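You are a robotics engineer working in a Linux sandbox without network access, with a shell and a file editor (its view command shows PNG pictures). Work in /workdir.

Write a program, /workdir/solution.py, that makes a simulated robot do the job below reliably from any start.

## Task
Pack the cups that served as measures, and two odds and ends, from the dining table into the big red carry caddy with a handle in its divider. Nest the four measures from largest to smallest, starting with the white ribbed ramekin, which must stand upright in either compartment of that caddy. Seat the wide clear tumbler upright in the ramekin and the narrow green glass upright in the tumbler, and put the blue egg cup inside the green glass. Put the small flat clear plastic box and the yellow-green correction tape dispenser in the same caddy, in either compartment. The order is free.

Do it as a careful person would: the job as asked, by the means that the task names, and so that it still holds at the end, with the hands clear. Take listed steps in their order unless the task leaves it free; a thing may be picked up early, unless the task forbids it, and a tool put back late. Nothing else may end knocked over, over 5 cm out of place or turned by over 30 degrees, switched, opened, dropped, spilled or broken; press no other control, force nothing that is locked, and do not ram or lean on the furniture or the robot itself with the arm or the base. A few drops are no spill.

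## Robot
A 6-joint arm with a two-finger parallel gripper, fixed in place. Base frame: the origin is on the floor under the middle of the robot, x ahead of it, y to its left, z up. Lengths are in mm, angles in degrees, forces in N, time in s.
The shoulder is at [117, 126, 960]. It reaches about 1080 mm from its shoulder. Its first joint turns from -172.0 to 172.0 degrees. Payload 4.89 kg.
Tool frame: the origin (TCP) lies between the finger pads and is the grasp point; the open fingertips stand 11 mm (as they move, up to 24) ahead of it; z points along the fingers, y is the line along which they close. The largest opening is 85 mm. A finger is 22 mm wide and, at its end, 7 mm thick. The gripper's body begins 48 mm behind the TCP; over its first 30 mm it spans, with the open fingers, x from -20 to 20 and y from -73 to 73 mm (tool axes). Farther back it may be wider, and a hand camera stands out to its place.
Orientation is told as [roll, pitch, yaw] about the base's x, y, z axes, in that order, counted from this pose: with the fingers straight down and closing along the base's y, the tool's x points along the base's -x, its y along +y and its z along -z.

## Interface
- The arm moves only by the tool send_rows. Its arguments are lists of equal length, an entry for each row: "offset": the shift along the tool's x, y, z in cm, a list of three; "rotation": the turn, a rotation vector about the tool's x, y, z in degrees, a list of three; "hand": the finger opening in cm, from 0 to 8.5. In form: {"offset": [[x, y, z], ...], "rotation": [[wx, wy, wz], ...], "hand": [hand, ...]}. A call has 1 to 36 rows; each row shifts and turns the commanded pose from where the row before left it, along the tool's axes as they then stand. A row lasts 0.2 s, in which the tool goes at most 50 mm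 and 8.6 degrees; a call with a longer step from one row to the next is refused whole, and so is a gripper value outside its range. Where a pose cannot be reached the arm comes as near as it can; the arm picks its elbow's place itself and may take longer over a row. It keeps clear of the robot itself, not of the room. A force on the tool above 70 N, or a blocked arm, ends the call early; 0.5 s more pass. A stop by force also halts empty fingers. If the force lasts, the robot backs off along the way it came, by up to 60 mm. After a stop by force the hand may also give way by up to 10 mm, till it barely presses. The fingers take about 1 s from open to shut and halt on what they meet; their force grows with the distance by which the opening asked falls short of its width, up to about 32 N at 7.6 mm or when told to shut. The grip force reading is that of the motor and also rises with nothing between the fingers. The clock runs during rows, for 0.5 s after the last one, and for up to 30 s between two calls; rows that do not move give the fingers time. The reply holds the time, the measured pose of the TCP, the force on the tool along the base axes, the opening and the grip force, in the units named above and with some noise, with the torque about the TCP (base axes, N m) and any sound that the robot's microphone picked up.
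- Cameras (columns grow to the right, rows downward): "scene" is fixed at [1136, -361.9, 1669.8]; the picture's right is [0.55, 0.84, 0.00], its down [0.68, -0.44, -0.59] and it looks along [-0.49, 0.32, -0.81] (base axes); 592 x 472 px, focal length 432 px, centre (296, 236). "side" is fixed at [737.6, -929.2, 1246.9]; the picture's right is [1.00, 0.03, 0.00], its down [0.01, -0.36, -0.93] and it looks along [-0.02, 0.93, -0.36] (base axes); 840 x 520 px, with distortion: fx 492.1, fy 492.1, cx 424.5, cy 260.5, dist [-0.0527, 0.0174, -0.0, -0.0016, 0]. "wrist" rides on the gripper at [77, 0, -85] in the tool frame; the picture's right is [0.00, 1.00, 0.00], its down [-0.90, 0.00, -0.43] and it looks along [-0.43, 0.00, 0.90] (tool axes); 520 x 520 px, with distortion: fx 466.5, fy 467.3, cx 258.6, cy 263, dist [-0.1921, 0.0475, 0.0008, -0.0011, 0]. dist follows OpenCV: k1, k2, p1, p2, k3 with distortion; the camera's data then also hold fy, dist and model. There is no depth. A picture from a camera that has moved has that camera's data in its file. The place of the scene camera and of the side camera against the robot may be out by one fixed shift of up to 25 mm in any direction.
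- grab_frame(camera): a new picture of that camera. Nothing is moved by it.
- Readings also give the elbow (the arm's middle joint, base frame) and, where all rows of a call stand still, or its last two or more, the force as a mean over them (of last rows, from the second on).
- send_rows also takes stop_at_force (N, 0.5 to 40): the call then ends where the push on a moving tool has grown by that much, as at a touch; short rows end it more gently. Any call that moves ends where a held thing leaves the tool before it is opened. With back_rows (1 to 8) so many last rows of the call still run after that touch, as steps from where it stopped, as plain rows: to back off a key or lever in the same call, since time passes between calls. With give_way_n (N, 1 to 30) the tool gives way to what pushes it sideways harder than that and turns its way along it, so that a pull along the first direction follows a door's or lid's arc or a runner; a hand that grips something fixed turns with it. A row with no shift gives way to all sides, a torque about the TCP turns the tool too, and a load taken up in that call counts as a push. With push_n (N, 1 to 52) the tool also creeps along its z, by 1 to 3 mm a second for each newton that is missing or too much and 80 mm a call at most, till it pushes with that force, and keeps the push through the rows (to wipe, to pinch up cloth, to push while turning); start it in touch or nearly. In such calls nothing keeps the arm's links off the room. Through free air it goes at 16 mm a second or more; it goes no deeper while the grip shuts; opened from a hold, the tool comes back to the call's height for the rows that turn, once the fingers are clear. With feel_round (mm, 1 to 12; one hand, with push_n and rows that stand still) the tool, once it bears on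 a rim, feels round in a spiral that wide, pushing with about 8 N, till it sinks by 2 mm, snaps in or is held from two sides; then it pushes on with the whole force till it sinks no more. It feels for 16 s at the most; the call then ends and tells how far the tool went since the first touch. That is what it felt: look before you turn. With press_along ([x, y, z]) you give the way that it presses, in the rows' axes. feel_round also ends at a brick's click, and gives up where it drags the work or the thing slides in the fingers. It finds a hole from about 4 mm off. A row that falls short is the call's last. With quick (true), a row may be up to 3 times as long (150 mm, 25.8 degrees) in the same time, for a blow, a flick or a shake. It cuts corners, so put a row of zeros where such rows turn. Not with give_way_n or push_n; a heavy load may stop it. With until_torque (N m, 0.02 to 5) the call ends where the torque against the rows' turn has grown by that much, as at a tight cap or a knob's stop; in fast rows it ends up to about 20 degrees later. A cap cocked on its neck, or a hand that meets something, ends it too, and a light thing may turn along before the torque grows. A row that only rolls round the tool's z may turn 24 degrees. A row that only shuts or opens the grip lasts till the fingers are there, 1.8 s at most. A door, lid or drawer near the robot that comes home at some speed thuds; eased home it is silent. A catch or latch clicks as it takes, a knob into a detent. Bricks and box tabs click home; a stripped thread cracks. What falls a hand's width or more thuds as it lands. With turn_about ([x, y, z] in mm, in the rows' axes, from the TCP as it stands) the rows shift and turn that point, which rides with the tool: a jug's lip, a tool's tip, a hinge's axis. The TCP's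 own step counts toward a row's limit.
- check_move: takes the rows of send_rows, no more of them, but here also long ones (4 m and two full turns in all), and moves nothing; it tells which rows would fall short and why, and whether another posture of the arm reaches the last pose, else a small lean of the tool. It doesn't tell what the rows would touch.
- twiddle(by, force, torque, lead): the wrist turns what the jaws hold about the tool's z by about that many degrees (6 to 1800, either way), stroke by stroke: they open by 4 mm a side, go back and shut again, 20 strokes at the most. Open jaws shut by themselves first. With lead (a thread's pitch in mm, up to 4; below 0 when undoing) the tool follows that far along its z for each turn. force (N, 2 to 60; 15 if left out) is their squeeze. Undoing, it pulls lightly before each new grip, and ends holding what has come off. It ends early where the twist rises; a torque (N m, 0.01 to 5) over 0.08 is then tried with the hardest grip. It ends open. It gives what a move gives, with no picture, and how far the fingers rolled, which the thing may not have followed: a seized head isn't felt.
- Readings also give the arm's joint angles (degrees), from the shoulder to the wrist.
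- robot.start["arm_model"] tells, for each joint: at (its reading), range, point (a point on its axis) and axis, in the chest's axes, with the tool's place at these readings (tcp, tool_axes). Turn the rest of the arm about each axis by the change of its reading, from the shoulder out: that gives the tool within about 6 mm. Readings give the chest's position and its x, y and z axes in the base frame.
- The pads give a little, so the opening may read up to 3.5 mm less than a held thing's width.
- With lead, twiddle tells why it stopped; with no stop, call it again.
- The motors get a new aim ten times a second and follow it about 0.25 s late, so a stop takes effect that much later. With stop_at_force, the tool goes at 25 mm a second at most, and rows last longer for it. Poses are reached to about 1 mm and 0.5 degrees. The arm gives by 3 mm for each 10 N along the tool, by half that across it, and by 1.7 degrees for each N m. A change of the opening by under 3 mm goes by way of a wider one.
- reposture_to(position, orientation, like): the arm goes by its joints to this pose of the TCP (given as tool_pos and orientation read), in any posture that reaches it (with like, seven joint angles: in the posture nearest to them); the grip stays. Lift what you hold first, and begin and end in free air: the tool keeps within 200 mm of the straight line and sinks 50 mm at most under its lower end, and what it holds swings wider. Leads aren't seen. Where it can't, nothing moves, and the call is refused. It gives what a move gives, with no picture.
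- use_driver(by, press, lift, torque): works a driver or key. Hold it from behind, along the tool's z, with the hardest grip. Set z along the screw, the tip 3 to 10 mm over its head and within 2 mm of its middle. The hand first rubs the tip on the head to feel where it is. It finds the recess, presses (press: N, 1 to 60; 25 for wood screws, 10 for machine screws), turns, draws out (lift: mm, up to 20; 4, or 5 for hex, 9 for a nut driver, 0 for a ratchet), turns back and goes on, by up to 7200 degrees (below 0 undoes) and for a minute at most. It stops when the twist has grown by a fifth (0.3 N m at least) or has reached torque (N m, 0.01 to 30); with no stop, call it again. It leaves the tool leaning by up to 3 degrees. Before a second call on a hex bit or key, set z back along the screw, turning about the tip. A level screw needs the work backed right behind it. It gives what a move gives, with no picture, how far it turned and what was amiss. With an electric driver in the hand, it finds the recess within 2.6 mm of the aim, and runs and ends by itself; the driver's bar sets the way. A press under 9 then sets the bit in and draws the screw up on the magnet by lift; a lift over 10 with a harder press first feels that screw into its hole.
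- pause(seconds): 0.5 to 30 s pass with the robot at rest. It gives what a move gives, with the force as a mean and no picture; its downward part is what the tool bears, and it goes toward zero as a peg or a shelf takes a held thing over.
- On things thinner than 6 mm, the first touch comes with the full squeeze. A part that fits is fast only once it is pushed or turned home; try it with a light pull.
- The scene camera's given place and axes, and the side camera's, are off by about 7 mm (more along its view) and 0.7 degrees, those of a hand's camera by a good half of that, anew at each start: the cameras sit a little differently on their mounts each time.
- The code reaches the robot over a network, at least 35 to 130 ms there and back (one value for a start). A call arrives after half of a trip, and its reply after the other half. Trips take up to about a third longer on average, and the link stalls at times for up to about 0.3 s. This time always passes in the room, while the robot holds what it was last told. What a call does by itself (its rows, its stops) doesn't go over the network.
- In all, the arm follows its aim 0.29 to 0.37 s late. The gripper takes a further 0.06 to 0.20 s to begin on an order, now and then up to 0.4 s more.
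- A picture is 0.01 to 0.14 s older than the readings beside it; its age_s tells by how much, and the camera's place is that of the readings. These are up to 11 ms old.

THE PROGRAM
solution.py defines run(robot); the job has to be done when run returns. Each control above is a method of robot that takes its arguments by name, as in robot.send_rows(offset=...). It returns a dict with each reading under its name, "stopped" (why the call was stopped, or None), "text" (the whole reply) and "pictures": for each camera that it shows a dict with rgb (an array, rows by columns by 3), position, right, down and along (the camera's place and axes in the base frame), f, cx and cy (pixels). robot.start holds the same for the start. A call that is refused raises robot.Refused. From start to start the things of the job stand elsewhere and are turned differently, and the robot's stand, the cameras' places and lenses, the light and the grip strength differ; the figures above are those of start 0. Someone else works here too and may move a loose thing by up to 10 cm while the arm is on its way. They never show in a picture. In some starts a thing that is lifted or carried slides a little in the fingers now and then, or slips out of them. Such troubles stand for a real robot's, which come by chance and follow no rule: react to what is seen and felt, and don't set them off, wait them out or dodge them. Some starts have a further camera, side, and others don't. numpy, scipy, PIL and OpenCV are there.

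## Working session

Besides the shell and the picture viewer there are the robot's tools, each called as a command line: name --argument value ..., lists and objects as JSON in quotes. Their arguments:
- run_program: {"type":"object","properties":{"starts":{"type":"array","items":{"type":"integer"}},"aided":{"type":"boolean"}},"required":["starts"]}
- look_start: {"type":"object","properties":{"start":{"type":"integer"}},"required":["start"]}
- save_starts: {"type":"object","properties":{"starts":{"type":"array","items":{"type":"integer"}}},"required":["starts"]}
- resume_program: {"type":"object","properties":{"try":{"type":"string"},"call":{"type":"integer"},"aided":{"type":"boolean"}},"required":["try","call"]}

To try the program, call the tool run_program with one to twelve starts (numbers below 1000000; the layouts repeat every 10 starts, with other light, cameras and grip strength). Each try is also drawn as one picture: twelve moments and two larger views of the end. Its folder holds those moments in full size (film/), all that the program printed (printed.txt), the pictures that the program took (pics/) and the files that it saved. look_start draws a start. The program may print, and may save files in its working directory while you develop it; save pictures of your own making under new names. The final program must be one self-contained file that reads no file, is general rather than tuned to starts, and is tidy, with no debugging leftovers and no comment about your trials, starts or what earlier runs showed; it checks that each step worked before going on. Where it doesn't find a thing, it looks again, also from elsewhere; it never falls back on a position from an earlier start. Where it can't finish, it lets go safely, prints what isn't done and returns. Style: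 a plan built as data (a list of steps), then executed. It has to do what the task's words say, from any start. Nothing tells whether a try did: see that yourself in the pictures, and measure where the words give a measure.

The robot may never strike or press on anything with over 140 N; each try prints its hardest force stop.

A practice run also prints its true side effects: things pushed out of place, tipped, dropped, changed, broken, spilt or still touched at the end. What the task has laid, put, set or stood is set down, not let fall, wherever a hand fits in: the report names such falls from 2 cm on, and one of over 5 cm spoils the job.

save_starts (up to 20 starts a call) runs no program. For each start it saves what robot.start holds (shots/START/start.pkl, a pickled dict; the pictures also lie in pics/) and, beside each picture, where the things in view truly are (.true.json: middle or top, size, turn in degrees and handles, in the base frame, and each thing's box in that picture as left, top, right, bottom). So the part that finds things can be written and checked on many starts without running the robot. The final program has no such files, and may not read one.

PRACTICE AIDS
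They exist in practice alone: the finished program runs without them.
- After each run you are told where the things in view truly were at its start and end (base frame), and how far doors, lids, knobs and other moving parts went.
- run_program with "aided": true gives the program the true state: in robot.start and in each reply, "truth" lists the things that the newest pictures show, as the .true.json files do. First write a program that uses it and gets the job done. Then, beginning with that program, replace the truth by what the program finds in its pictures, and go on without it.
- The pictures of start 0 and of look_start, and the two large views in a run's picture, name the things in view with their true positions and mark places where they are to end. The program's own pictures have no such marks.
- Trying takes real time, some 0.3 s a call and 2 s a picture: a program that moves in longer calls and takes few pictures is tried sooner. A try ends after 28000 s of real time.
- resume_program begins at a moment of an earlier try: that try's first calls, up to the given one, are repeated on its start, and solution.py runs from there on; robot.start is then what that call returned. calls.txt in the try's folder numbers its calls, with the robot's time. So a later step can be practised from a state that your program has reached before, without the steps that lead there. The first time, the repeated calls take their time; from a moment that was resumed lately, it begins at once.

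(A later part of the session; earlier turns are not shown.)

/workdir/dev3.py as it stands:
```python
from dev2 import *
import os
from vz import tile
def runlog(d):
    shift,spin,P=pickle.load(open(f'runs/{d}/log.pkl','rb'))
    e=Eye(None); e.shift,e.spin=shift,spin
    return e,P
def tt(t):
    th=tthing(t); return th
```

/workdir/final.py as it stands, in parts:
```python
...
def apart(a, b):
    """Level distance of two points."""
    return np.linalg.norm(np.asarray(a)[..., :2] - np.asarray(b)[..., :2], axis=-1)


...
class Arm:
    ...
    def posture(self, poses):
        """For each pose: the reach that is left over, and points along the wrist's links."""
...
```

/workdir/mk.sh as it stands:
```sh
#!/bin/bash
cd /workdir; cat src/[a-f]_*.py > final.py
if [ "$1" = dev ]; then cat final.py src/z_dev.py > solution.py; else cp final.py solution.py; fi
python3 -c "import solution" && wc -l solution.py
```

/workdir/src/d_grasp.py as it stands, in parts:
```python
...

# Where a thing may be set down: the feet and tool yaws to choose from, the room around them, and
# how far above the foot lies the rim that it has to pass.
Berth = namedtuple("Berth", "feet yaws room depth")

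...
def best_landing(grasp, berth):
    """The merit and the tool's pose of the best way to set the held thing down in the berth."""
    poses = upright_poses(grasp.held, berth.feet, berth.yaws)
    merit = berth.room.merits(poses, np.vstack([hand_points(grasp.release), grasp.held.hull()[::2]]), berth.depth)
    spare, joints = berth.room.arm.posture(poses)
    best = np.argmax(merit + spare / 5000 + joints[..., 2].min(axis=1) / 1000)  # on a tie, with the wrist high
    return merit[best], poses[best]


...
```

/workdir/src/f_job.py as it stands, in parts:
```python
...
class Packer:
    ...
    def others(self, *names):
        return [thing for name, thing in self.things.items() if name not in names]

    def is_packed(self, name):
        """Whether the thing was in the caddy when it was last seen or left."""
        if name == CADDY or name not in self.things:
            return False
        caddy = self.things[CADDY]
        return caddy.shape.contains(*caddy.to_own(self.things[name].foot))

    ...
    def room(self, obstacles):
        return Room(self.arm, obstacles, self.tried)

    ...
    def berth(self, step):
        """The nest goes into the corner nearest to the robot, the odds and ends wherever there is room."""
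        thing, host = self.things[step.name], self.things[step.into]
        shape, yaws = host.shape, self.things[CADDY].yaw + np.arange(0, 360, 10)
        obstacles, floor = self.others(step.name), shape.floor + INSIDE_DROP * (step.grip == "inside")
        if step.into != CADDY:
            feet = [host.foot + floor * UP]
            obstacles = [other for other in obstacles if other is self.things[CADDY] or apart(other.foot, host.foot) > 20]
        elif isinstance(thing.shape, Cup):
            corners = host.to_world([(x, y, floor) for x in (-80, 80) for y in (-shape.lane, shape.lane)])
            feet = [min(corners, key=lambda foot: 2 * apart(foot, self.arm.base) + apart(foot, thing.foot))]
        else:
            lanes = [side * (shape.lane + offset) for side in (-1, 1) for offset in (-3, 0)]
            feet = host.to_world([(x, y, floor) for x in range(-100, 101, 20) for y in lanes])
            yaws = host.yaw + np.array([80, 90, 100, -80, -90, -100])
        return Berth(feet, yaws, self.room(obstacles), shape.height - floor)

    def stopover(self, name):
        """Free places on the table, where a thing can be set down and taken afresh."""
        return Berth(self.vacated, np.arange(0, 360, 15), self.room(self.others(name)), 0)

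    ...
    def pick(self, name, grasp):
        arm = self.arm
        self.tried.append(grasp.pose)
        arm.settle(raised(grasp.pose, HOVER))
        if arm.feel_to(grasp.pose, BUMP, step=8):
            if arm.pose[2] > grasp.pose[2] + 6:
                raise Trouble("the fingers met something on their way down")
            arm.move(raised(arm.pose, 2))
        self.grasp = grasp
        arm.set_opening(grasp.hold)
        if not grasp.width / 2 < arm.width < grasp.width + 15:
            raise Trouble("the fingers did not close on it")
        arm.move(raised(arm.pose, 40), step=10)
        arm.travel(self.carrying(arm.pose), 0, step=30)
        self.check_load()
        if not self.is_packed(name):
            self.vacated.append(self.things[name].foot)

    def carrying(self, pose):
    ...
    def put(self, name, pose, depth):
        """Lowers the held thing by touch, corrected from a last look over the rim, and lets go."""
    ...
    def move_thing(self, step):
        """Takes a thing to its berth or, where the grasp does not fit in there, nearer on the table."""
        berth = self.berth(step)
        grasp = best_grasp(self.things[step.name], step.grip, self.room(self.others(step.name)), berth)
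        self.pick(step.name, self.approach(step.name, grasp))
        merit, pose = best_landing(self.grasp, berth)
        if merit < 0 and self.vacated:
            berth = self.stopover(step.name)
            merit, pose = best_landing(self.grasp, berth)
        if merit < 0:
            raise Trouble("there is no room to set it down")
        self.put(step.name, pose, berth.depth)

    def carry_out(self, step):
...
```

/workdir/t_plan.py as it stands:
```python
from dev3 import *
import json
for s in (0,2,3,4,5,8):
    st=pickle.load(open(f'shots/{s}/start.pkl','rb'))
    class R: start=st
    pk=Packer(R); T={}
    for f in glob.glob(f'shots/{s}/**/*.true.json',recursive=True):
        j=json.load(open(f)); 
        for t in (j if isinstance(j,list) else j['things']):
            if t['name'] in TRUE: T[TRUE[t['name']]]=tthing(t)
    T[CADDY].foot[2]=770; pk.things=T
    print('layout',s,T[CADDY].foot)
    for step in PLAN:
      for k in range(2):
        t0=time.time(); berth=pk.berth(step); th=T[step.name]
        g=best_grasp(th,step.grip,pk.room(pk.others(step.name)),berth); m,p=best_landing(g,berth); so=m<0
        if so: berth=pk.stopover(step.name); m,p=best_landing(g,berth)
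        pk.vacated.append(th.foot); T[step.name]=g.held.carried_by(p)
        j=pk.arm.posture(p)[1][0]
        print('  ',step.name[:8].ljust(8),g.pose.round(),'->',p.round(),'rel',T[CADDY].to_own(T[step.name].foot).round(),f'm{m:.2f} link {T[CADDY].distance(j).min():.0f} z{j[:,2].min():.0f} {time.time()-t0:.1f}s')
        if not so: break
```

```bash
cd /workdir && python3 - <<'E'
def sub(p,a,b,n=1):
    s=open(p).read(); assert s.count(a)>=1,(p,a); open(p,'w').write(s.replace(a,b))
sub('src/d_grasp.py','joints[..., 2].min(axis=1) / 1000)','joints[..., 2].mean(axis=1) / 400)')
sub('src/f_job.py','''        """Free places on the table, where a thing can be set down and taken afresh."""
        return Berth(self.vacated, np.arange''','''        """The midmost of the vacated places, where a thing can be set down and taken afresh."""
        feet = sorted(self.vacated, key=lambda foot: apart(foot, np.mean(self.vacated, axis=0)))[:2]
        return Berth(feet, np.arange''')
sub('t_plan.py',"            if so: berth=","            if so: berth=") if 0 else None
s=open('t_plan.py').read().replace("        if so: berth=pk.stopover","        pk.vacated.append(th.foot)\n        if so: berth=pk.stopover").replace("pk.vacated.append(th.foot); T","T").replace("(0,2,3,4,5,8)","(3,5,8)")
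open('t_plan.py','w').write(s)
E
./mk.sh dev; python3 t_plan.py
```

```text
1232 solution.py
layout 3 [ 630. -488.  770.]
   ramekin  [ 363. -604.  816.    5.    0.  -27.] -> [ 555. -509.  818.    5.   -0.   35.] rel [-80. -61.   4.] m0.46 link 99 z1059 0.1s
   tumbler  [ 469. -681.  848.    0.  -10.  -39.] -> [ 532. -473.  860.    0.  -10.   45.] rel [-80. -61.  12.] m1.00 link 146 z1099 0.1s
   green gl [ 432. -792.  890.    0.   -5.  -29.] -> [ 531. -474.  914.    0.   -5.   65.] rel [-80. -61.  24.] m1.00 link 187 z1155 0.1s
   egg cup  [ 304. -686.  841.    0.    0.  -36.] -> [ 530. -475.  908.    0.   -0.  205.] rel [-80. -61.  67.] m1.00 link 176 z1150 0.0s
   clear bo [ 210. -758.  798.    0.  -10.  140.] -> [ 614. -390.  802.    0.  -10. -135.] rel [-80.  58.   4.] m0.66 link 103 z1040 2.5s
   correcti [ 491. -887.  808.  -24.  -10.    3.] -> [ 616. -559.  813.    0.  -10.   45.] rel [ 40. -58.   4.] m0.67 link 106 z1051 2.1s
layout 5 [791.   0. 770.]
   ramekin  [ 680. -271.  816.    5.    0.   13.] -> [753. -68. 818.   5.  -0.  80.] rel [-80. -61.   4.] m0.46 link 96 z1059 0.1s
   tumbler  [ 812. -249.  848.    0.  -10.   17.] -> [711. -59. 860.   0. -10.  90.] rel [-80. -61.  12.] m1.00 link 144 z1099 0.1s
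   green gl [ 883. -381.  890.    0.  -10.  -18.] -> [710. -59. 914.   0. -10. 110.] rel [-80. -61.  24.] m1.00 link 193 z1152 0.1s
   egg cup  [ 700. -370.  841.    0.    0.    5.] -> [711. -61. 908.   0.  -0. 250.] rel [-80. -61.  67.] m1.00 link 173 z1150 0.0s
   clear bo [ 685. -488.  798.    0.  -10. -175.] -> [711.  58. 802.   0. -10. -90.] rel [-80.  58.   4.] m0.66 link 108 z1040 2.1s
   correcti [ 986. -426.  802.    0.  -40.  -33.] -> [ 700. -378.  802.    0.  -40.   90.] rel [ -91. -370.    0.] m1.00 link 373 z988 1.8s
   correcti [ 700. -372.  805.    0.  -10.   90.] -> [831. -60. 809.   0. -10.  90.] rel [ 40. -58.   4.] m0.67 link 99 z1048 1.9s
layout 8 [741.  50. 770.]
   ramekin  [ 631. -221.  816.    5.    0.   14.] -> [703. -18. 818.   5.  -0.  80.] rel [-80. -61.   4.] m0.46 link 98 z1059 0.1s
   tumbler  [ 762. -199.  848.    0.  -10.   18.] -> [661.  -9. 860.   0. -10.  90.] rel [-80. -61.  12.] m1.00 link 145 z1099 0.1s
   green gl [ 941. -267.  890.    0.  -15.    5.] -> [660.  -9. 914.   0. -15. 120.] rel [-80. -61.  24.] m1.00 link 200 z1148 0.1s
   egg cup  [ 650. -320.  841.    0.    0.    5.] -> [661. -11. 908.   0.  -0. 250.] rel [-80. -61.  67.] m1.00 link 175 z1150 0.0s
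   clear bo [ 635. -438.  798.    0.  -10. -175.] -> [661. 108. 802.   0. -10. -90.] rel [-80.  58.   4.] m0.66 link 103 z1041 2.0s
   correcti [ 830. -402.  805.    0.  -10.   16.] -> [781. -10. 809.   0. -10.  90.] rel [ 40. -58.   4.] m0.67 link 101 z1048 2.1s
```

```bash
cd /workdir && python3 - <<'E'
def sub(p,a,b,n=1):
    s=open(p).read(); assert s.count(a)>=1,(p,a); open(p,'w').write(s.replace(a,b))
g='src/d_grasp.py'
sub(g,'''    spare, joints = berth.room.arm.posture(poses)
    best = np.argmax(merit + spare / 5000 + joints[..., 2].mean(axis=1) / 400)  # on a tie, with the wrist high
''','''    best = np.argmax(merit - apart(berth.room.arm.posture(poses)[1], berth.toward).mean(axis=1) / 4000)
''')
sub(g,'''# Where a thing may be set down: the feet and tool yaws to choose from, the room around them, and
# how far above the foot lies the rim that it has to pass.
Berth = namedtuple("Berth", "feet yaws room depth")''','''# Where a thing may be set down: the feet and tool yaws to choose from, the room around them, how
# far above the foot lies the rim that it has to pass, and the point that the wrist keeps toward.
Berth = namedtuple("Berth", "feet yaws room depth toward")''')
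f='src/f_job.py'
sub(f,'''        """The midmost of the vacated places, where a thing can be set down and taken afresh."""
        feet = sorted(self.vacated, key=lambda foot: apart(foot, np.mean(self.vacated, axis=0)))[:2]
        return Berth(feet, np.arange(0, 360, 15), self.room(self.others(name)), 0)''','''        """The cleared part of the table, where a thing can be set down and taken afresh."""
        return Berth(self.vacated, np.arange(0, 360, 15), self.room(self.others(name)), 0, np.mean(self.vacated, axis=0))''')
sub(f,'self.room(obstacles), shape.height - floor)','self.room(obstacles), shape.height - floor, self.arm.base)')
E
./mk.sh dev; python3 t_plan.py
```

```text
1230 solution.py
layout 3 [ 630. -488.  770.]
   ramekin  [ 363. -604.  816.    5.    0.  -27.] -> [ 555. -509.  818.    5.   -0.   35.] rel [-80. -61.   4.] m0.46 link 99 z1059 0.1s
   tumbler  [ 469. -681.  848.    0.  -10.  -39.] -> [ 532. -473.  860.    0.  -10.   45.] rel [-80. -61.  12.] m1.00 link 146 z1099 0.1s
   green gl [ 432. -792.  890.    0.   -5.  -29.] -> [ 531. -474.  914.    0.   -5.   25.] rel [-80. -61.  24.] m1.00 link 185 z1154 0.1s
   egg cup  [ 304. -686.  841.    0.    0.  -36.] -> [ 530. -475.  908.    0.   -0.  205.] rel [-80. -61.  67.] m1.00 link 176 z1150 0.0s
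   clear bo [ 210. -758.  798.    0.  -10.  140.] -> [ 614. -390.  802.    0.  -10. -135.] rel [-80.  58.   4.] m0.66 link 103 z1040 1.9s
   correcti [ 491. -887.  808.  -24.  -10.    3.] -> [ 616. -559.  813.    0.  -10.   45.] rel [ 40. -58.   4.] m0.67 link 106 z1051 1.8s
layout 5 [791.   0. 770.]
   ramekin  [ 680. -271.  816.    5.    0.   13.] -> [753. -68. 818.   5.  -0.  80.] rel [-80. -61.   4.] m0.46 link 96 z1059 0.1s
   tumbler  [ 812. -249.  848.    0.  -10.   17.] -> [711. -59. 860.   0. -10.  90.] rel [-80. -61.  12.] m1.00 link 144 z1099 0.1s
   green gl [ 883. -381.  890.    0.  -10.  -18.] -> [712. -59. 914.   0. -10.  60.] rel [-80. -61.  24.] m1.00 link 186 z1150 0.1s
   egg cup  [ 700. -370.  841.    0.    0.    5.] -> [711. -61. 908.   0.  -0. 250.] rel [-80. -61.  67.] m1.00 link 173 z1150 0.0s
   clear bo [ 685. -488.  798.    0.  -10. -175.] -> [711.  58. 802.   0. -10. -90.] rel [-80.  58.   4.] m0.66 link 108 z1040 2.1s
   correcti [ 986. -426.  802.    0.  -40.  -33.] -> [ 986. -427.  802.    0.  -40.  330.] rel [ 202. -431.   -0.] m1.00 link 181 z923 1.8s
   correcti [ 986. -427.  802.    0.  -40.  -30.] -> [ 986. -427.  802.    0.  -40.  330.] rel [ 202. -431.   -0.] m1.00 link 181 z923 1.9s
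layout 8 [741.  50. 770.]
   ramekin  [ 631. -221.  816.    5.    0.   14.] -> [703. -18. 818.   5.  -0.  80.] rel [-80. -61.   4.] m0.46 link 98 z1059 0.1s
   tumbler  [ 762. -199.  848.    0.  -10.   18.] -> [661.  -9. 860.   0. -10.  90.] rel [-80. -61.  12.] m1.00 link 145 z1099 0.1s
   green gl [ 941. -267.  890.    0.  -15.    5.] -> [662.  -9. 914.   0. -15.  60.] rel [-80. -61.  24.] m1.00 link 189 z1143 0.1s
   egg cup  [ 650. -320.  841.    0.    0.    5.] -> [661. -11. 908.   0.  -0. 250.] rel [-80. -61.  67.] m1.00 link 175 z1150 0.0s
   clear bo [ 635. -438.  798.    0.  -10. -175.] -> [661. 108. 802.   0. -10. -90.] rel [-80.  58.   4.] m0.66 link 103 z1041 2.5s
   correcti [ 830. -402.  805.    0.  -10.   16.] -> [781. -10. 809.   0. -10.  90.] rel [ 40. -58.   4.] m0.67 link 101 z1048 2.3s
```

```bash
cd /workdir && python3 - <<'E'
def sub(p,a,b,n=1):
    s=open(p).read(); assert s.count(a)>=1,(p,a); open(p,'w').write(s.replace(a,b))
f='src/f_job.py'
sub(f,'''        if not self.is_packed(name):
            self.vacated.append(self.things[name].foot)
''','')
sub(f,'''        return Berth(self.vacated, np.arange(0, 360, 15), self.room(self.others(name)), 0, np.mean(self.vacated, axis=0))''','''        middle = np.mean(self.vacated + [self.things[name].foot], axis=0)
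        return Berth(self.vacated, np.arange(0, 360, 15), self.room(self.others(name)), 0, middle)''')
sub(f,'''        self.put(step.name, pose, berth.depth)
''','''        left = [] if self.is_packed(step.name) else [self.things[step.name].foot]
        self.put(step.name, pose, berth.depth)
        self.vacated += left
''')
s=open('t_plan.py').read().replace("        pk.vacated.append(th.foot)\n","").replace("        T[step.name]=","        pk.vacated.append(th.foot); T[step.name]=").replace("(3,5,8)","(5,)")
open('t_plan.py','w').write(s)
E
./mk.sh dev; python3 t_plan.py
```

```text
1231 solution.py
layout 5 [791.   0. 770.]
   ramekin  [ 680. -271.  816.    5.    0.   13.] -> [753. -68. 818.   5.  -0.  80.] rel [-80. -61.   4.] m0.46 link 96 z1059 0.1s
   tumbler  [ 812. -249.  848.    0.  -10.   17.] -> [711. -59. 860.   0. -10.  90.] rel [-80. -61.  12.] m1.00 link 144 z1099 0.1s
   green gl [ 883. -381.  890.    0.  -10.  -18.] -> [712. -59. 914.   0. -10.  60.] rel [-80. -61.  24.] m1.00 link 186 z1150 0.1s
   egg cup  [ 700. -370.  841.    0.    0.    5.] -> [711. -61. 908.   0.  -0. 250.] rel [-80. -61.  67.] m1.00 link 173 z1150 0.0s
   clear bo [ 685. -488.  798.    0.  -10. -175.] -> [711.  58. 802.   0. -10. -90.] rel [-80.  58.   4.] m0.66 link 108 z1040 2.6s
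   correcti [ 986. -426.  802.    0.  -40.  -33.] -> [ 708. -368.  802.    0.  -40.  195.] rel [ -91. -370.    0.] m1.00 link 214 z988 2.3s
   correcti [ 702. -369.  805.    0.  -10. -165.] -> [831. -60. 809.   0. -10.  90.] rel [ 40. -58.   4.] m0.67 link 99 z1048 2.5s
```

run_program --starts '[40,41,42,43,44,45,46,47,48,49,35,37]' --aided true

```text
start 40: the program ran to its end; ended at 437 s after 251 calls; force stops 0; side effects: none; picture: runs/013_start40/film.png
truly, at the start (base frame, mm): ramekin middle [621.0, -180.0, 795.0], turned 179.0 degrees; carry caddy middle [741.0, 50.0, 876.0], turned 0.0 degrees; tumbler middle [760.0, -200.0, 816.0], turned 180.0 degrees; water glass middle [937.0, -361.0, 835.0], turned 154.0 degrees; egg cup middle [650.0, -320.0, 801.0], turned 180.0 degrees; clear clip box middle [635.0, -437.0, 781.0], turned -175.0 degrees; correction tape middle [809.0, -370.0, 792.0], turned -32.0 degrees; coral t-shirt middle [370.0, -26.0, 806.0], its own corners (two of the hem, then the upper outer ends) [[433.0, 281.0, 705.0], [243.0, 229.0, 627.0], [261.0, -245.0, 614.0], [647.0, -141.0, 771.0]], the middle of its top edge [397.0, -283.0, 822.0], 56% lying open
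truly, at the end (base frame, mm): ramekin middle [665.0, -12.0, 798.0], turned -119.0 degrees; carry caddy middle [742.0, 50.0, 876.0], turned 0.0 degrees; tumbler middle [667.0, -12.0, 829.0], turned -109.0 degrees; water glass middle [666.0, -14.0, 860.0], turned -155.0 degrees; egg cup middle [669.0, -15.0, 835.0], turned 62.0 degrees; clear clip box middle [661.0, 110.0, 786.0], turned 100.0 degrees; correction tape middle [782.0, -9.0, 797.0], turned 90.0 degrees; kraft gift bag middle [968.0, -76.0, 851.0], turned -96.0 degrees; kraft gift bag middle [1064.0, -52.0, 853.0], turned -94.0 degrees; large envelope middle [829.0, 335.0, 848.0], turned -124.0 degrees; envelope middle [830.0, 320.0, 808.0], turned -112.0 degrees; envelope middle [792.0, 334.0, 818.0], turned -115.0 degrees; large envelope middle [798.0, 319.0, 795.0], turned -80.0 degrees; large envelope middle [801.0, 337.0, 823.0], turned -131.0 degrees; envelope middle [846.0, 344.0, 852.0], turned -111.0 degrees; envelope middle [659.0, 301.0, 772.0], turned -92.0 degrees
  39.7 survey table 768.5 [ 0.8  3.5 -2. ] [ 1.1 -1.4 -4.1] missing []
 265.5 TROUBLE ['carry_out:egg cup'] move_thing:egg cup the hand has no room or no reach to take it [ 641.7  -13.4 1019.8    0.2    1.8   -0.4] 84.5
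 272.0 TROUBLE ['carry_out:egg cup'] move_thing:egg cup the hand has no room or no reach to take it [ 645.6  -15.3 1019.7    0.1    1.7   -0.3] 84.5
 437.0 end

start 41: the program ran to its end; ended at 503 s after 281 calls; force stops 0; side effects: none; picture: runs/013_start41/film.png
truly, at the start (base frame, mm): ramekin middle [621.0, -130.0, 795.0], turned 179.0 degrees; carry caddy middle [741.0, 100.0, 876.0], turned 0.0 degrees; tumbler middle [760.0, -150.0, 816.0], turned 180.0 degrees; water glass middle [922.0, -257.0, 835.0], turned 138.0 degrees; egg cup middle [650.0, -270.0, 801.0], turned 180.0 degrees; clear clip box middle [635.0, -387.0, 781.0], turned -175.0 degrees; correction tape middle [831.0, -253.0, 792.0], turned -78.0 degrees
truly, at the end (base frame, mm): ramekin middle [659.0, 38.0, 798.0], turned -120.0 degrees; carry caddy middle [741.0, 100.0, 876.0], turned 0.0 degrees; tumbler middle [659.0, 38.0, 829.0], turned -113.0 degrees; water glass middle [656.0, 38.0, 860.0], turned -172.0 degrees; egg cup middle [650.0, -270.0, 801.0], turned 180.0 degrees; clear clip box middle [661.0, 162.0, 786.0], turned 90.0 degrees; correction tape middle [780.0, 44.0, 797.0], turned -90.0 degrees; kraft gift bag middle [968.0, -26.0, 851.0], turned -96.0 degrees; kraft gift bag middle [1064.0, -2.0, 853.0], turned -94.0 degrees; large envelope middle [829.0, 385.0, 848.0], turned -124.0 degrees; envelope middle [792.0, 384.0, 818.0], turned -115.0 degrees; envelope middle [830.0, 370.0, 808.0], turned -112.0 degrees; large envelope middle [798.0, 369.0, 795.0], turned -80.0 degrees; large envelope middle [801.0, 387.0, 823.0], turned -131.0 degrees; envelope middle [659.0, 351.0, 772.0], turned -92.0 degrees; envelope middle [846.0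, 394.0, 852.0], turned -111.0 degrees
Not done: the tumbler into the ramekin (the ramekin is nowhere to be seen)
Not done: the green glass into the tumbler (the tumbler is not in its place)
Not done: the egg cup into the green glass (the green glass is not in its place)
  39.4 survey table 770.2 [ 5.  -4.2 -5. ] [-4.7 -1.3  9.9] missing []
 206.1 sight tumbler False 0.37 [659.5  39.8 783.9] err[0.5 1.8 0.9] tilt0
 274.3 TROUBLE ['carry_out:green glass'] locate:tumbler the tumbler is nowhere to be seen [ 484.7  501.  1149.9    0.     1.6  116.1] 85.5
 274.3 RESULT green glass the tumbler is nowhere to be seen
 407.2 sight ramekin False 0.34 [659.   39.2 773.5] err[-0.   1.2 -1.5] tilt0
 475.3 TROUBLE ['carry_out:tumbler'] locate:ramekin the ramekin is nowhere to be seen [ 482.4  499.6 1149.2    0.     1.7  116.1] 85.1
 475.3 RESULT tumbler the ramekin is nowhere to be seen
 503.2 end

start 42: the program ran to its end; ended at 507 s after 292 calls; force stops 0; side effects: none; picture: runs/013_start42/film.png
truly, at the start (base frame, mm): ramekin middle [621.0, -230.0, 795.0], turned 179.0 degrees; carry caddy middle [741.0, 0.0, 876.0], turned 0.0 degrees; tumbler middle [760.0, -250.0, 816.0], turned 180.0 degrees; water glass middle [952.0, -325.0, 835.0], turned 0.0 degrees; egg cup middle [650.0, -370.0, 801.0], turned 180.0 degrees; clear clip box middle [635.0, -487.0, 781.0], turned -175.0 degrees; correction tape middle [844.0, -372.0, 792.0], turned -18.0 degrees
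truly, at the end (base frame, mm): ramekin middle [659.0, -61.0, 798.0], turned -125.0 degrees; carry caddy middle [740.0, 1.0, 876.0], turned 0.0 degrees; tumbler middle [661.0, -61.0, 829.0], turned -105.0 degrees; water glass middle [659.0, -62.0, 860.0], turned 49.0 degrees; egg cup middle [650.0, -370.0, 801.0], turned 180.0 degrees; clear clip box middle [662.0, 58.0, 786.0], turned 100.0 degrees; correction tape middle [781.0, -59.0, 797.0], turned 90.0 degrees; kraft gift bag middle [968.0, -126.0, 851.0], turned -96.0 degrees; kraft gift bag middle [1064.0, -102.0, 853.0], turned -94.0 degrees; large envelope middle [829.0, 285.0, 848.0], turned -124.0 degrees; large envelope middle [798.0, 269.0, 795.0], turned -80.0 degrees; large envelope middle [801.0, 287.0, 823.0], turned -131.0 degrees; envelope middle [846.0, 294.0, 852.0], turned -111.0 degrees; envelope middle [659.0, 251.0, 772.0], turned -92.0 degrees; envelope middle [830.0, 307.0, 866.0], turned -76.0 degrees; envelope middle [692.0, 266.0, 777.0], turned -80.0 degrees
Not done: the tumbler into the ramekin (the ramekin is nowhere to be seen)
Not done: the green glass into the tumbler (the tumbler is not in its place)
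Not done: the egg cup into the green glass (the green glass is not in its place)
  66.1 survey table 770.2 [-0.  -1.5  0.8] [1.1 0.8 4.7] missing []
 217.7 sight tumbler False 0.38 [660.2 -61.6 783.4] err[-0.8  0.4  0.4] tilt0
 284.8 TROUBLE ['carry_out:green glass'] locate:tumbler the tumbler is nowhere to be seen [ 553.7  432.6 1148.6    0.1    1.8  107.7] 85.2
 284.8 RESULT green glass the tumbler is nowhere to be seen
 410.3 sight ramekin False 0.36 [658.5 -61.2 774.1] err[-0.5 -0.2 -0.9] tilt0
 479.4 TROUBLE ['carry_out:tumbler'] locate:ramekin the ramekin is nowhere to be seen [ 550.3  431.5 1147.7    0.1    1.7  107.6] 85.0
 479.4 RESULT tumbler the ramekin is nowhere to be seen
 507.2 end

start 43: the program ran to its end; ended at 421 s after 240 calls; force stops 0; side effects: none; picture: runs/013_start43/film.png
truly, at the start (base frame, mm): ramekin middle [383.0, -566.0, 795.0], turned 134.0 degrees; carry caddy middle [630.0, -488.0, 876.0], turned -45.0 degrees; tumbler middle [467.0, -679.0, 816.0], turned 135.0 degrees; water glass middle [431.0, -792.0, 835.0], turned 105.0 degrees; egg cup middle [304.0, -686.0, 801.0], turned 135.0 degrees; clear clip box middle [210.0, -758.0, 781.0], turned 140.0 degrees; correction tape middle [493.0, -892.0, 792.0], turned 3.0 degrees; gym towel middle [-181.0, -582.0, 871.0], its own corners [[-155.0, -737.0, 894.0], [-35.0, -601.0, 849.0], [-178.0, -475.0, 773.0], [-330.0, -564.0, 824.0]], 72% lying open; navy jacket middle [-254.0, -700.0, 771.0], turned 47.0 degrees
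truly, at the end (base frame, mm): ramekin middle [530.0, -475.0, 798.0], turned -162.0 degrees; carry caddy middle [630.0, -489.0, 876.0], turned -45.0 degrees; tumbler middle [532.0, -476.0, 829.0], turned -161.0 degrees; water glass middle [532.0, -476.0, 860.0], turned 159.0 degrees; egg cup middle [532.0, -478.0, 835.0], turned 12.0 degrees; clear clip box middle [615.0, -389.0, 786.0], turned -135.0 degrees; correction tape middle [616.0, -558.0, 797.0], turned 45.0 degrees; kraft gift bag middle [702.0, -738.0, 851.0], turned -141.0 degrees; kraft gift bag middle [786.0, -789.0, 853.0], turned -139.0 degrees; large envelope middle [894.0, -349.0, 848.0], turned -169.0 degrees; envelope middle [867.0, -324.0, 818.0], turned -160.0 degrees; envelope middle [884.0, -361.0, 808.0], turned -157.0 degrees; large envelope middle [861.0, -339.0, 795.0], turned -125.0 degrees; large envelope middle [875.0, -328.0, 823.0], turned -176.0 degrees; envelope middle [750.0, -253.0, 772.0], turned -137.0 degrees; envelope middle [912.0, -355.0, 852.0], turned -156.0 degrees
  38.7 survey table 769.0 [ 3.5  6.5 -6. ] [-4.5 -1.4  0.4] missing []
 420.9 end

start 44: the program ran to its end; ended at 424 s after 240 calls; force stops 0; side effects: none; picture: runs/013_start44/film.png
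truly, at the start (base frame, mm): ramekin middle [671.0, -130.0, 795.0], turned 179.0 degrees; carry caddy middle [791.0, 100.0, 876.0], turned 0.0 degrees; tumbler middle [810.0, -150.0, 816.0], turned 180.0 degrees; water glass middle [914.0, -257.0, 835.0], turned -38.0 degrees; egg cup middle [700.0, -270.0, 801.0], turned -180.0 degrees; clear clip box middle [685.0, -387.0, 781.0], turned -175.0 degrees; correction tape middle [837.0, -365.0, 792.0], turned -57.0 degrees; gym towel middle [283.0, -539.0, 871.0], its own corners [[412.0, -631.0, 894.0], [400.0, -449.0, 849.0], [210.0, -462.0, 773.0], [166.0, -632.0, 824.0]], 72% lying open
truly, at the end (base frame, mm): ramekin middle [710.0, 40.0, 798.0], turned -121.0 degrees; carry caddy middle [791.0, 100.0, 876.0], turned 0.0 degrees; tumbler middle [711.0, 41.0, 829.0], turned -124.0 degrees; water glass middle [709.0, 40.0, 860.0], turned 14.0 degrees; egg cup middle [706.0, 43.0, 835.0], turned 55.0 degrees; clear clip box middle [710.0, 164.0, 786.0], turned 90.0 degrees; correction tape middle [832.0, 41.0, 797.0], turned 90.0 degrees; kraft gift bag middle [1018.0, -26.0, 851.0], turned -96.0 degrees; kraft gift bag middle [1114.0, -2.0, 853.0], turned -94.0 degrees; large envelope middle [879.0, 385.0, 848.0], turned -124.0 degrees; envelope middle [880.0, 370.0, 808.0], turned -112.0 degrees; envelope middle [842.0, 384.0, 818.0], turned -115.0 degrees; large envelope middle [848.0, 369.0, 795.0], turned -80.0 degrees; large envelope middle [851.0, 387.0, 823.0], turned -131.0 degrees; envelope middle [896.0, 394.0, 852.0], turned -111.0 degrees; envelope middle [709.0, 351.0, 772.0], turned -92.0 degrees
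  40.2 survey table 769.5 [-3.5 -0.2  3. ] [-0.3  0.7 -0.9] missing []
 424.3 end

start 45: the program ran to its end; ended at 628 s after 354 calls; force stops 0; side effects: none; picture: runs/013_start45/film.png
truly, at the start (base frame, mm): ramekin middle [671.0, -230.0, 795.0], turned 179.0 degrees; carry caddy middle [791.0, 0.0, 876.0], turned 0.0 degrees; tumbler middle [810.0, -250.0, 816.0], turned 180.0 degrees; water glass middle [881.0, -380.0, 835.0], turned -126.0 degrees; egg cup middle [700.0, -370.0, 801.0], turned -180.0 degrees; clear clip box middle [685.0, -487.0, 781.0], turned -175.0 degrees; correction tape middle [993.0, -431.0, 792.0], turned -33.0 degrees
truly, at the end (base frame, mm): ramekin middle [712.0, -61.0, 798.0], turned -123.0 degrees; carry caddy middle [791.0, 0.0, 876.0], turned 0.0 degrees; tumbler middle [715.0, -61.0, 829.0], turned -108.0 degrees; water glass middle [714.0, -59.0, 860.0], turned 176.0 degrees; egg cup middle [700.0, -370.0, 801.0], turned -180.0 degrees; clear clip box middle [711.0, 61.0, 786.0], turned 90.0 degrees; correction tape middle [831.0, -56.0, 797.0], turned 90.0 degrees; kraft gift bag middle [1018.0, -126.0, 851.0], turned -96.0 degrees; kraft gift bag middle [1114.0, -102.0, 853.0], turned -94.0 degrees; large envelope middle [879.0, 285.0, 848.0], turned -124.0 degrees; large envelope middle [848.0, 269.0, 795.0], turned -80.0 degrees; large envelope middle [851.0, 287.0, 823.0], turned -131.0 degrees; envelope middle [896.0, 294.0, 852.0], turned -111.0 degrees; envelope middle [880.0, 307.0, 866.0], turned -76.0 degrees; envelope middle [868.0, 291.0, 828.0], turned -126.0 degrees; envelope middle [891.0, 309.0, 869.0], turned -110.0 degrees
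Not done: the tumbler into the ramekin (the tumbler is nowhere to be seen)
Not done: the green glass into the tumbler (the tumbler is not in its place)
Not done: the egg cup into the green glass (the green glass is not in its place)
  74.3 survey table 769.0 [ 4.8 -0.   2. ] [ 2.6 -1.1 -1.8] missing []
 224.9 sight tumbler False 0.36 [713.4 -61.6 782.7] err[-1.6 -0.6 -0.3] tilt0
 291.4 TROUBLE ['carry_out:green glass'] locate:tumbler the tumbler is nowhere to be seen [ 546.5  438.3 1148.3    0.     2.1  108.9] 85.1
 291.4 RESULT green glass the tumbler is nowhere to be seen
 379.5 landing -0.06 [891.5 -64.7 805.2   0.  -38.  100. ]
 434.5 landing -0.24 [710.   61.7 804.2   0.    0.2 -89.9]
 533.8 sight tumbler False 0.35 [713.4 -61.6 782.7] err[-1.6 -0.6 -0.3] tilt0
 600.6 TROUBLE ['carry_out:tumbler'] locate:tumbler the tumbler is nowhere to be seen [ 545.4  438.3 1148.3   -0.2    1.7  108.2] 85.6
 600.6 RESULT tumbler the tumbler is nowhere to be seen
 628.3 end

start 46: the program ran to its end; ended at 414 s after 239 calls; force stops 0; side effects: none; picture: runs/013_start46/film.png
truly, at the start (base frame, mm): ramekin middle [621.0, -180.0, 795.0], turned 179.0 degrees; carry caddy middle [741.0, 50.0, 876.0], turned 0.0 degrees; tumbler middle [760.0, -200.0, 816.0], turned 180.0 degrees; water glass middle [815.0, -417.0, 835.0], turned 118.0 degrees; egg cup middle [650.0, -320.0, 801.0], turned 180.0 degrees; clear clip box middle [635.0, -437.0, 781.0], turned -175.0 degrees; correction tape middle [915.0, -361.0, 792.0], turned 117.0 degrees; gym towel middle [233.0, -589.0, 871.0], its own corners [[362.0, -681.0, 894.0], [350.0, -499.0, 849.0], [160.0, -512.0, 773.0], [116.0, -682.0, 824.0]], 72% lying open
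truly, at the end (base frame, mm): ramekin middle [661.0, -12.0, 798.0], turned -118.0 degrees; carry caddy middle [741.0, 50.0, 876.0], turned 0.0 degrees; tumbler middle [661.0, -13.0, 829.0], turned -109.0 degrees; water glass middle [660.0, -12.0, 860.0], turned 41.0 degrees; egg cup middle [660.0, -15.0, 835.0], turned 65.0 degrees; clear clip box middle [659.0, 112.0, 786.0], turned 90.0 degrees; correction tape middle [777.0, -10.0, 797.0], turned -90.0 degrees; kraft gift bag middle [968.0, -76.0, 851.0], turned -96.0 degrees; kraft gift bag middle [1064.0, -52.0, 853.0], turned -94.0 degrees; large envelope middle [829.0, 335.0, 848.0], turned -124.0 degrees; envelope middle [792.0, 334.0, 818.0], turned -115.0 degrees; large envelope middle [798.0, 319.0, 795.0], turned -80.0 degrees; large envelope middle [801.0, 337.0, 823.0], turned -131.0 degrees; envelope middle [659.0, 301.0, 772.0], turned -92.0 degrees; envelope middle [846.0, 344.0, 852.0], turned -111.0 degrees; envelope middle [830.0, 357.0, 866.0], turned -76.0 degrees
  38.1 survey table 767.8 [-2.  -1.2 -3.5] [-2.2  1.4  1.6] missing []
 414.4 end

start 47: the program ran to its end; ended at 494 s after 280 calls; force stops 0; side effects: glass tipped; picture: runs/013_start47/film.png
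truly, at the start (base frame, mm): ramekin middle [621.0, -130.0, 795.0], turned 179.0 degrees; carry caddy middle [741.0, 100.0, 876.0], turned 0.0 degrees; tumbler middle [760.0, -150.0, 816.0], turned 180.0 degrees; water glass middle [911.0, -285.0, 835.0], turned -88.0 degrees; egg cup middle [650.0, -270.0, 801.0], turned 180.0 degrees; clear clip box middle [635.0, -388.0, 781.0], turned -175.0 degrees; correction tape middle [810.0, -330.0, 792.0], turned 27.0 degrees
truly, at the end (base frame, mm): ramekin middle [663.0, 41.0, 798.0], turned -126.0 degrees; carry caddy middle [742.0, 100.0, 876.0], turned 0.0 degrees; tumbler middle [663.0, 43.0, 829.0], turned -116.0 degrees; water glass middle [824.0, -242.0, 802.0], turned -117.0 degrees; egg cup middle [650.0, -270.0, 801.0], turned 180.0 degrees; clear clip box middle [660.0, 159.0, 786.0], turned 90.0 degrees; correction tape middle [781.0, 41.0, 797.0], turned 90.0 degrees; kraft gift bag middle [968.0, -26.0, 851.0], turned -96.0 degrees; kraft gift bag middle [1064.0, -3.0, 853.0], turned -94.0 degrees; large envelope middle [829.0, 385.0, 848.0], turned -124.0 degrees; envelope middle [792.0, 384.0, 818.0], turned -115.0 degrees; large envelope middle [798.0, 369.0, 795.0], turned -81.0 degrees; large envelope middle [801.0, 387.0, 823.0], turned -131.0 degrees; envelope middle [659.0, 351.0, 772.0], turned -92.0 degrees; envelope middle [846.0, 394.0, 852.0], turned -111.0 degrees; envelope middle [830.0, 406.0, 866.0], turned -76.0 degrees
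Not done: the green glass into the tumbler (the green glass is nowhere to be seen)
Not done: the egg cup into the green glass (the green glass is not in its place)
  39.8 survey table 768.8 [-1.5 -0.   1.8] [ 1.8 -4.   0.6] missing []
 185.7 TROUBLE ['carry_out:green glass'] pick:green glass stopped in row 8: the held thing left the tool; the commanded pose is now the measured one [
 194.3 sight green glass False 0.10 [ 911.2 -285.4  768.8] err[ 87.2 -43.4  31.8] tilt88
 263.9 TROUBLE ['carry_out:green glass'] locate:green glass the green glass is nowhere to be seen [ 484.1  498.8 1148.1   -0.1    1.9  116.3] 85.0
 263.9 RESULT green glass the green glass is nowhere to be seen
 401.6 sight green glass False 0.12 [ 911.2 -285.4  768.8] err[ 87.2 -43.4  31.8] tilt88
 464.8 TROUBLE ['carry_out:green glass'] locate:green glass the green glass is nowhere to be seen [ 484.2  500.8 1149.3    0.1    1.7  116.3] 85.1
 464.8 RESULT green glass the green glass is nowhere to be seen
 493.5 end

start 48: the program ran to its end; ended at 415 s after 239 calls; force stops 0; side effects: none; picture: runs/013_start48/film.png
truly, at the start (base frame, mm): ramekin middle [621.0, -180.0, 795.0], turned 179.0 degrees; carry caddy middle [741.0, 50.0, 876.0], turned 0.0 degrees; tumbler middle [760.0, -200.0, 816.0], turned 180.0 degrees; water glass middle [938.0, -267.0, 835.0], turned 63.0 degrees; egg cup middle [650.0, -320.0, 801.0], turned 180.0 degrees; clear clip box middle [635.0, -438.0, 781.0], turned -175.0 degrees; correction tape middle [832.0, -401.0, 792.0], turned 16.0 degrees
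truly, at the end (base frame, mm): ramekin middle [660.0, -10.0, 798.0], turned -120.0 degrees; carry caddy middle [741.0, 49.0, 876.0], turned 0.0 degrees; tumbler middle [660.0, -10.0, 829.0], turned -118.0 degrees; water glass middle [658.0, -10.0, 860.0], turned 117.0 degrees; egg cup middle [658.0, -10.0, 835.0], turned 63.0 degrees; clear clip box middle [662.0, 112.0, 786.0], turned 89.0 degrees; correction tape middle [781.0, -15.0, 797.0], turned 91.0 degrees; kraft gift bag middle [968.0, -76.0, 851.0], turned -96.0 degrees; kraft gift bag middle [1064.0, -53.0, 853.0], turned -94.0 degrees; large envelope middle [829.0, 335.0, 848.0], turned -124.0 degrees; large envelope middle [798.0, 319.0, 795.0], turned -81.0 degrees; large envelope middle [801.0, 337.0, 823.0], turned -131.0 degrees; envelope middle [659.0, 301.0, 772.0], turned -92.0 degrees; envelope middle [846.0, 344.0, 852.0], turned -111.0 degrees; envelope middle [830.0, 356.0, 866.0], turned -76.0 degrees; envelope middle [818.0, 341.0, 828.0], turned -126.0 degrees
  40.0 survey table 768.8 [ 1.8  2.7 -6.8] [-5.  -0.4  1.2] missing []
 415.3 end

start 49: the program ran to its end; ended at 522 s after 304 calls; force stops 0; side effects: none; picture: runs/013_start49/film.png
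truly, at the start (base frame, mm): ramekin middle [621.0, -130.0, 795.0], turned 179.0 degrees; carry caddy middle [741.0, 100.0, 876.0], turned 0.0 degrees; tumbler middle [760.0, -150.0, 816.0], turned 180.0 degrees; water glass middle [930.0, -283.0, 835.0], turned 126.0 degrees; egg cup middle [650.0, -270.0, 801.0], turned 180.0 degrees; clear clip box middle [635.0, -388.0, 781.0], turned -175.0 degrees; correction tape middle [805.0, -284.0, 792.0], turned 108.0 degrees
truly, at the end (base frame, mm): ramekin middle [663.0, 40.0, 798.0], turned -119.0 degrees; carry caddy middle [740.0, 99.0, 876.0], turned 0.0 degrees; tumbler middle [666.0, 41.0, 829.0], turned -123.0 degrees; water glass middle [665.0, 39.0, 860.0], turned 180.0 degrees; egg cup middle [650.0, -270.0, 801.0], turned 180.0 degrees; clear clip box middle [659.0, 160.0, 786.0], turned 90.0 degrees; correction tape middle [779.0, 44.0, 797.0], turned 80.0 degrees; kraft gift bag middle [968.0, -26.0, 851.0], turned -96.0 degrees; kraft gift bag middle [1064.0, -3.0, 853.0], turned -94.0 degrees; large envelope middle [829.0, 385.0, 848.0], turned -124.0 degrees; envelope middle [830.0, 369.0, 808.0], turned -112.0 degrees; large envelope middle [798.0, 369.0, 795.0], turned -81.0 degrees; large envelope middle [801.0, 387.0, 823.0], turned -131.0 degrees; envelope middle [659.0, 351.0, 772.0], turned -92.0 degrees; envelope middle [830.0, 406.0, 866.0], turned -76.0 degrees; envelope middle [692.0, 366.0, 777.0], turned -80.0 degrees
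Not done: the tumbler into the ramekin (the ramekin is nowhere to be seen)
Not done: the green glass into the tumbler (the tumbler is not in its place)
Not done: the egg cup into the green glass (the green glass is not in its place)
  39.1 survey table 769.2 [ 1.2  3.  -3.5] [ 0.8 -0.8  0.5] missing []
 169.2 TROUBLE ['carry_out:green glass'] approach:green glass it is no longer where it was [ 931.4 -282.7  933.2   -0.2  -15.2   18.9] 85.3
 181.2 sight green glass False 0.06 [ 930.5 -283.4  769.2] err[-20.5 -66.4  -0.8] tilt0
 229.4 sight tumbler False 0.37 [664.5  40.1 783.9] err[-1.5 -0.9  0.9] tilt0
 298.1 TROUBLE ['carry_out:green glass'] locate:tumbler the tumbler is nowhere to be seen [ 482.9  499.3 1146.9    0.2    1.7  116. ] 85.2
 298.1 RESULT green glass the tumbler is nowhere to be seen
 427.4 sight ramekin False 0.33 [663.2  39.9 773.1] err[ 0.2 -0.1 -1.9] tilt0
 494.8 TROUBLE ['carry_out:tumbler'] locate:ramekin the ramekin is nowhere to be seen [ 483.6  499.2 1149.     0.1    1.9  116. ] 85.3
 494.8 RESULT tumbler the ramekin is nowhere to be seen
 521.8 end

start 35: the program ran to its end; ended at 516 s after 296 calls; force stops 0; side effects: none; picture: runs/013_start35/film.png
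truly, at the start (base frame, mm): ramekin middle [671.0, -230.0, 795.0], turned 179.0 degrees; carry caddy middle [791.0, 0.0, 876.0], turned 0.0 degrees; tumbler middle [810.0, -250.0, 816.0], turned 180.0 degrees; water glass middle [881.0, -380.0, 835.0], turned -126.0 degrees; egg cup middle [700.0, -370.0, 801.0], turned 180.0 degrees; clear clip box middle [685.0, -488.0, 781.0], turned -175.0 degrees; correction tape middle [993.0, -431.0, 792.0], turned -33.0 degrees; gym towel middle [283.0, -639.0, 871.0], its own corners [[411.0, -731.0, 894.0], [400.0, -550.0, 849.0], [209.0, -562.0, 773.0], [165.0, -732.0, 824.0]], 72% lying open
truly, at the end (base frame, mm): ramekin middle [709.0, -59.0, 798.0], turned -116.0 degrees; carry caddy middle [791.0, 0.0, 876.0], turned 0.0 degrees; tumbler middle [711.0, -60.0, 829.0], turned -127.0 degrees; water glass middle [709.0, -61.0, 860.0], turned -48.0 degrees; egg cup middle [709.0, -64.0, 835.0], turned 65.0 degrees; clear clip box middle [710.0, 59.0, 786.0], turned 90.0 degrees; correction tape middle [830.0, -55.0, 797.0], turned -90.0 degrees; kraft gift bag middle [1018.0, -126.0, 851.0], turned -96.0 degrees; kraft gift bag middle [1114.0, -103.0, 853.0], turned -94.0 degrees; large envelope middle [879.0, 285.0, 848.0], turned -124.0 degrees; large envelope middle [848.0, 269.0, 795.0], turned -81.0 degrees; large envelope middle [851.0, 287.0, 823.0], turned -131.0 degrees; envelope middle [896.0, 294.0, 852.0], turned -111.0 degrees; envelope middle [709.0, 251.0, 772.0], turned -92.0 degrees; envelope middle [880.0, 306.0, 866.0], turned -76.0 degrees; envelope middle [742.0, 266.0, 777.0], turned -80.0 degrees
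  74.8 survey table 769.8 [ 5.2 -1.3 -8.7] [-1.8  0.7 -3.1] missing []
 350.3 TROUBLE ['carry_out:correction tape'] approach:correction tape it is no longer where it was [ 988.9 -429.1  847.9    0.2  -40.2  -33.1] 48.1
 369.8 sight correction tape False 0.04 [ 994.8 -432.5  769.8] err[  1.8 -99.5   0.2] tilt0
 390.2 landing -0.18 [810.9 -62.9 806.6   0.  -27.   90. ]
 515.6 end

start 37: the program ran to its end; ended at 469 s after 266 calls; force stops 0; side effects: none; picture: runs/013_start37/film.png
truly, at the start (base frame, mm): ramekin middle [621.0, -130.0, 795.0], turned 179.0 degrees; carry caddy middle [741.0, 100.0, 876.0], turned 0.0 degrees; tumbler middle [760.0, -150.0, 816.0], turned 180.0 degrees; water glass middle [911.0, -285.0, 835.0], turned -88.0 degrees; egg cup middle [650.0, -270.0, 801.0], turned 180.0 degrees; clear clip box middle [635.0, -388.0, 781.0], turned -175.0 degrees; correction tape middle [810.0, -330.0, 792.0], turned 27.0 degrees
truly, at the end (base frame, mm): ramekin middle [661.0, 40.0, 798.0], turned -125.0 degrees; carry caddy middle [741.0, 99.0, 876.0], turned 0.0 degrees; tumbler middle [662.0, 39.0, 829.0], turned -122.0 degrees; water glass middle [663.0, 38.0, 860.0], turned -35.0 degrees; egg cup middle [663.0, 35.0, 835.0], turned 58.0 degrees; clear clip box middle [660.0, 162.0, 786.0], turned 91.0 degrees; correction tape middle [820.0, 37.0, 789.0], turned 91.0 degrees; kraft gift bag middle [968.0, -26.0, 851.0], turned -96.0 degrees; kraft gift bag middle [1064.0, -3.0, 853.0], turned -94.0 degrees; large envelope middle [829.0, 385.0, 848.0], turned -124.0 degrees; large envelope middle [798.0, 369.0, 795.0], turned -81.0 degrees; envelope middle [846.0, 394.0, 852.0], turned -111.0 degrees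; large envelope middle [801.0, 387.0, 823.0], turned -131.0 degrees; envelope middle [830.0, 406.0, 866.0], turned -76.0 degrees; envelope middle [818.0, 391.0, 828.0], turned -126.0 degrees; envelope middle [841.0, 408.0, 869.0], turned -110.0 degrees
  38.8 survey table 769.2 [-5.2  1.3  5.2] [-3.3 -2.9  3.5] missing []
 345.3 TROUBLE ['carry_out:correction tape'] put:correction tape stopped in row 11: the held thing left the tool; the commanded pose is now the measur
 358.0 sight correction tape False -0.04 [ 811.  -329.9  769.2] err[  58.  -155.9    6.8] tilt90
 469.1 end
```

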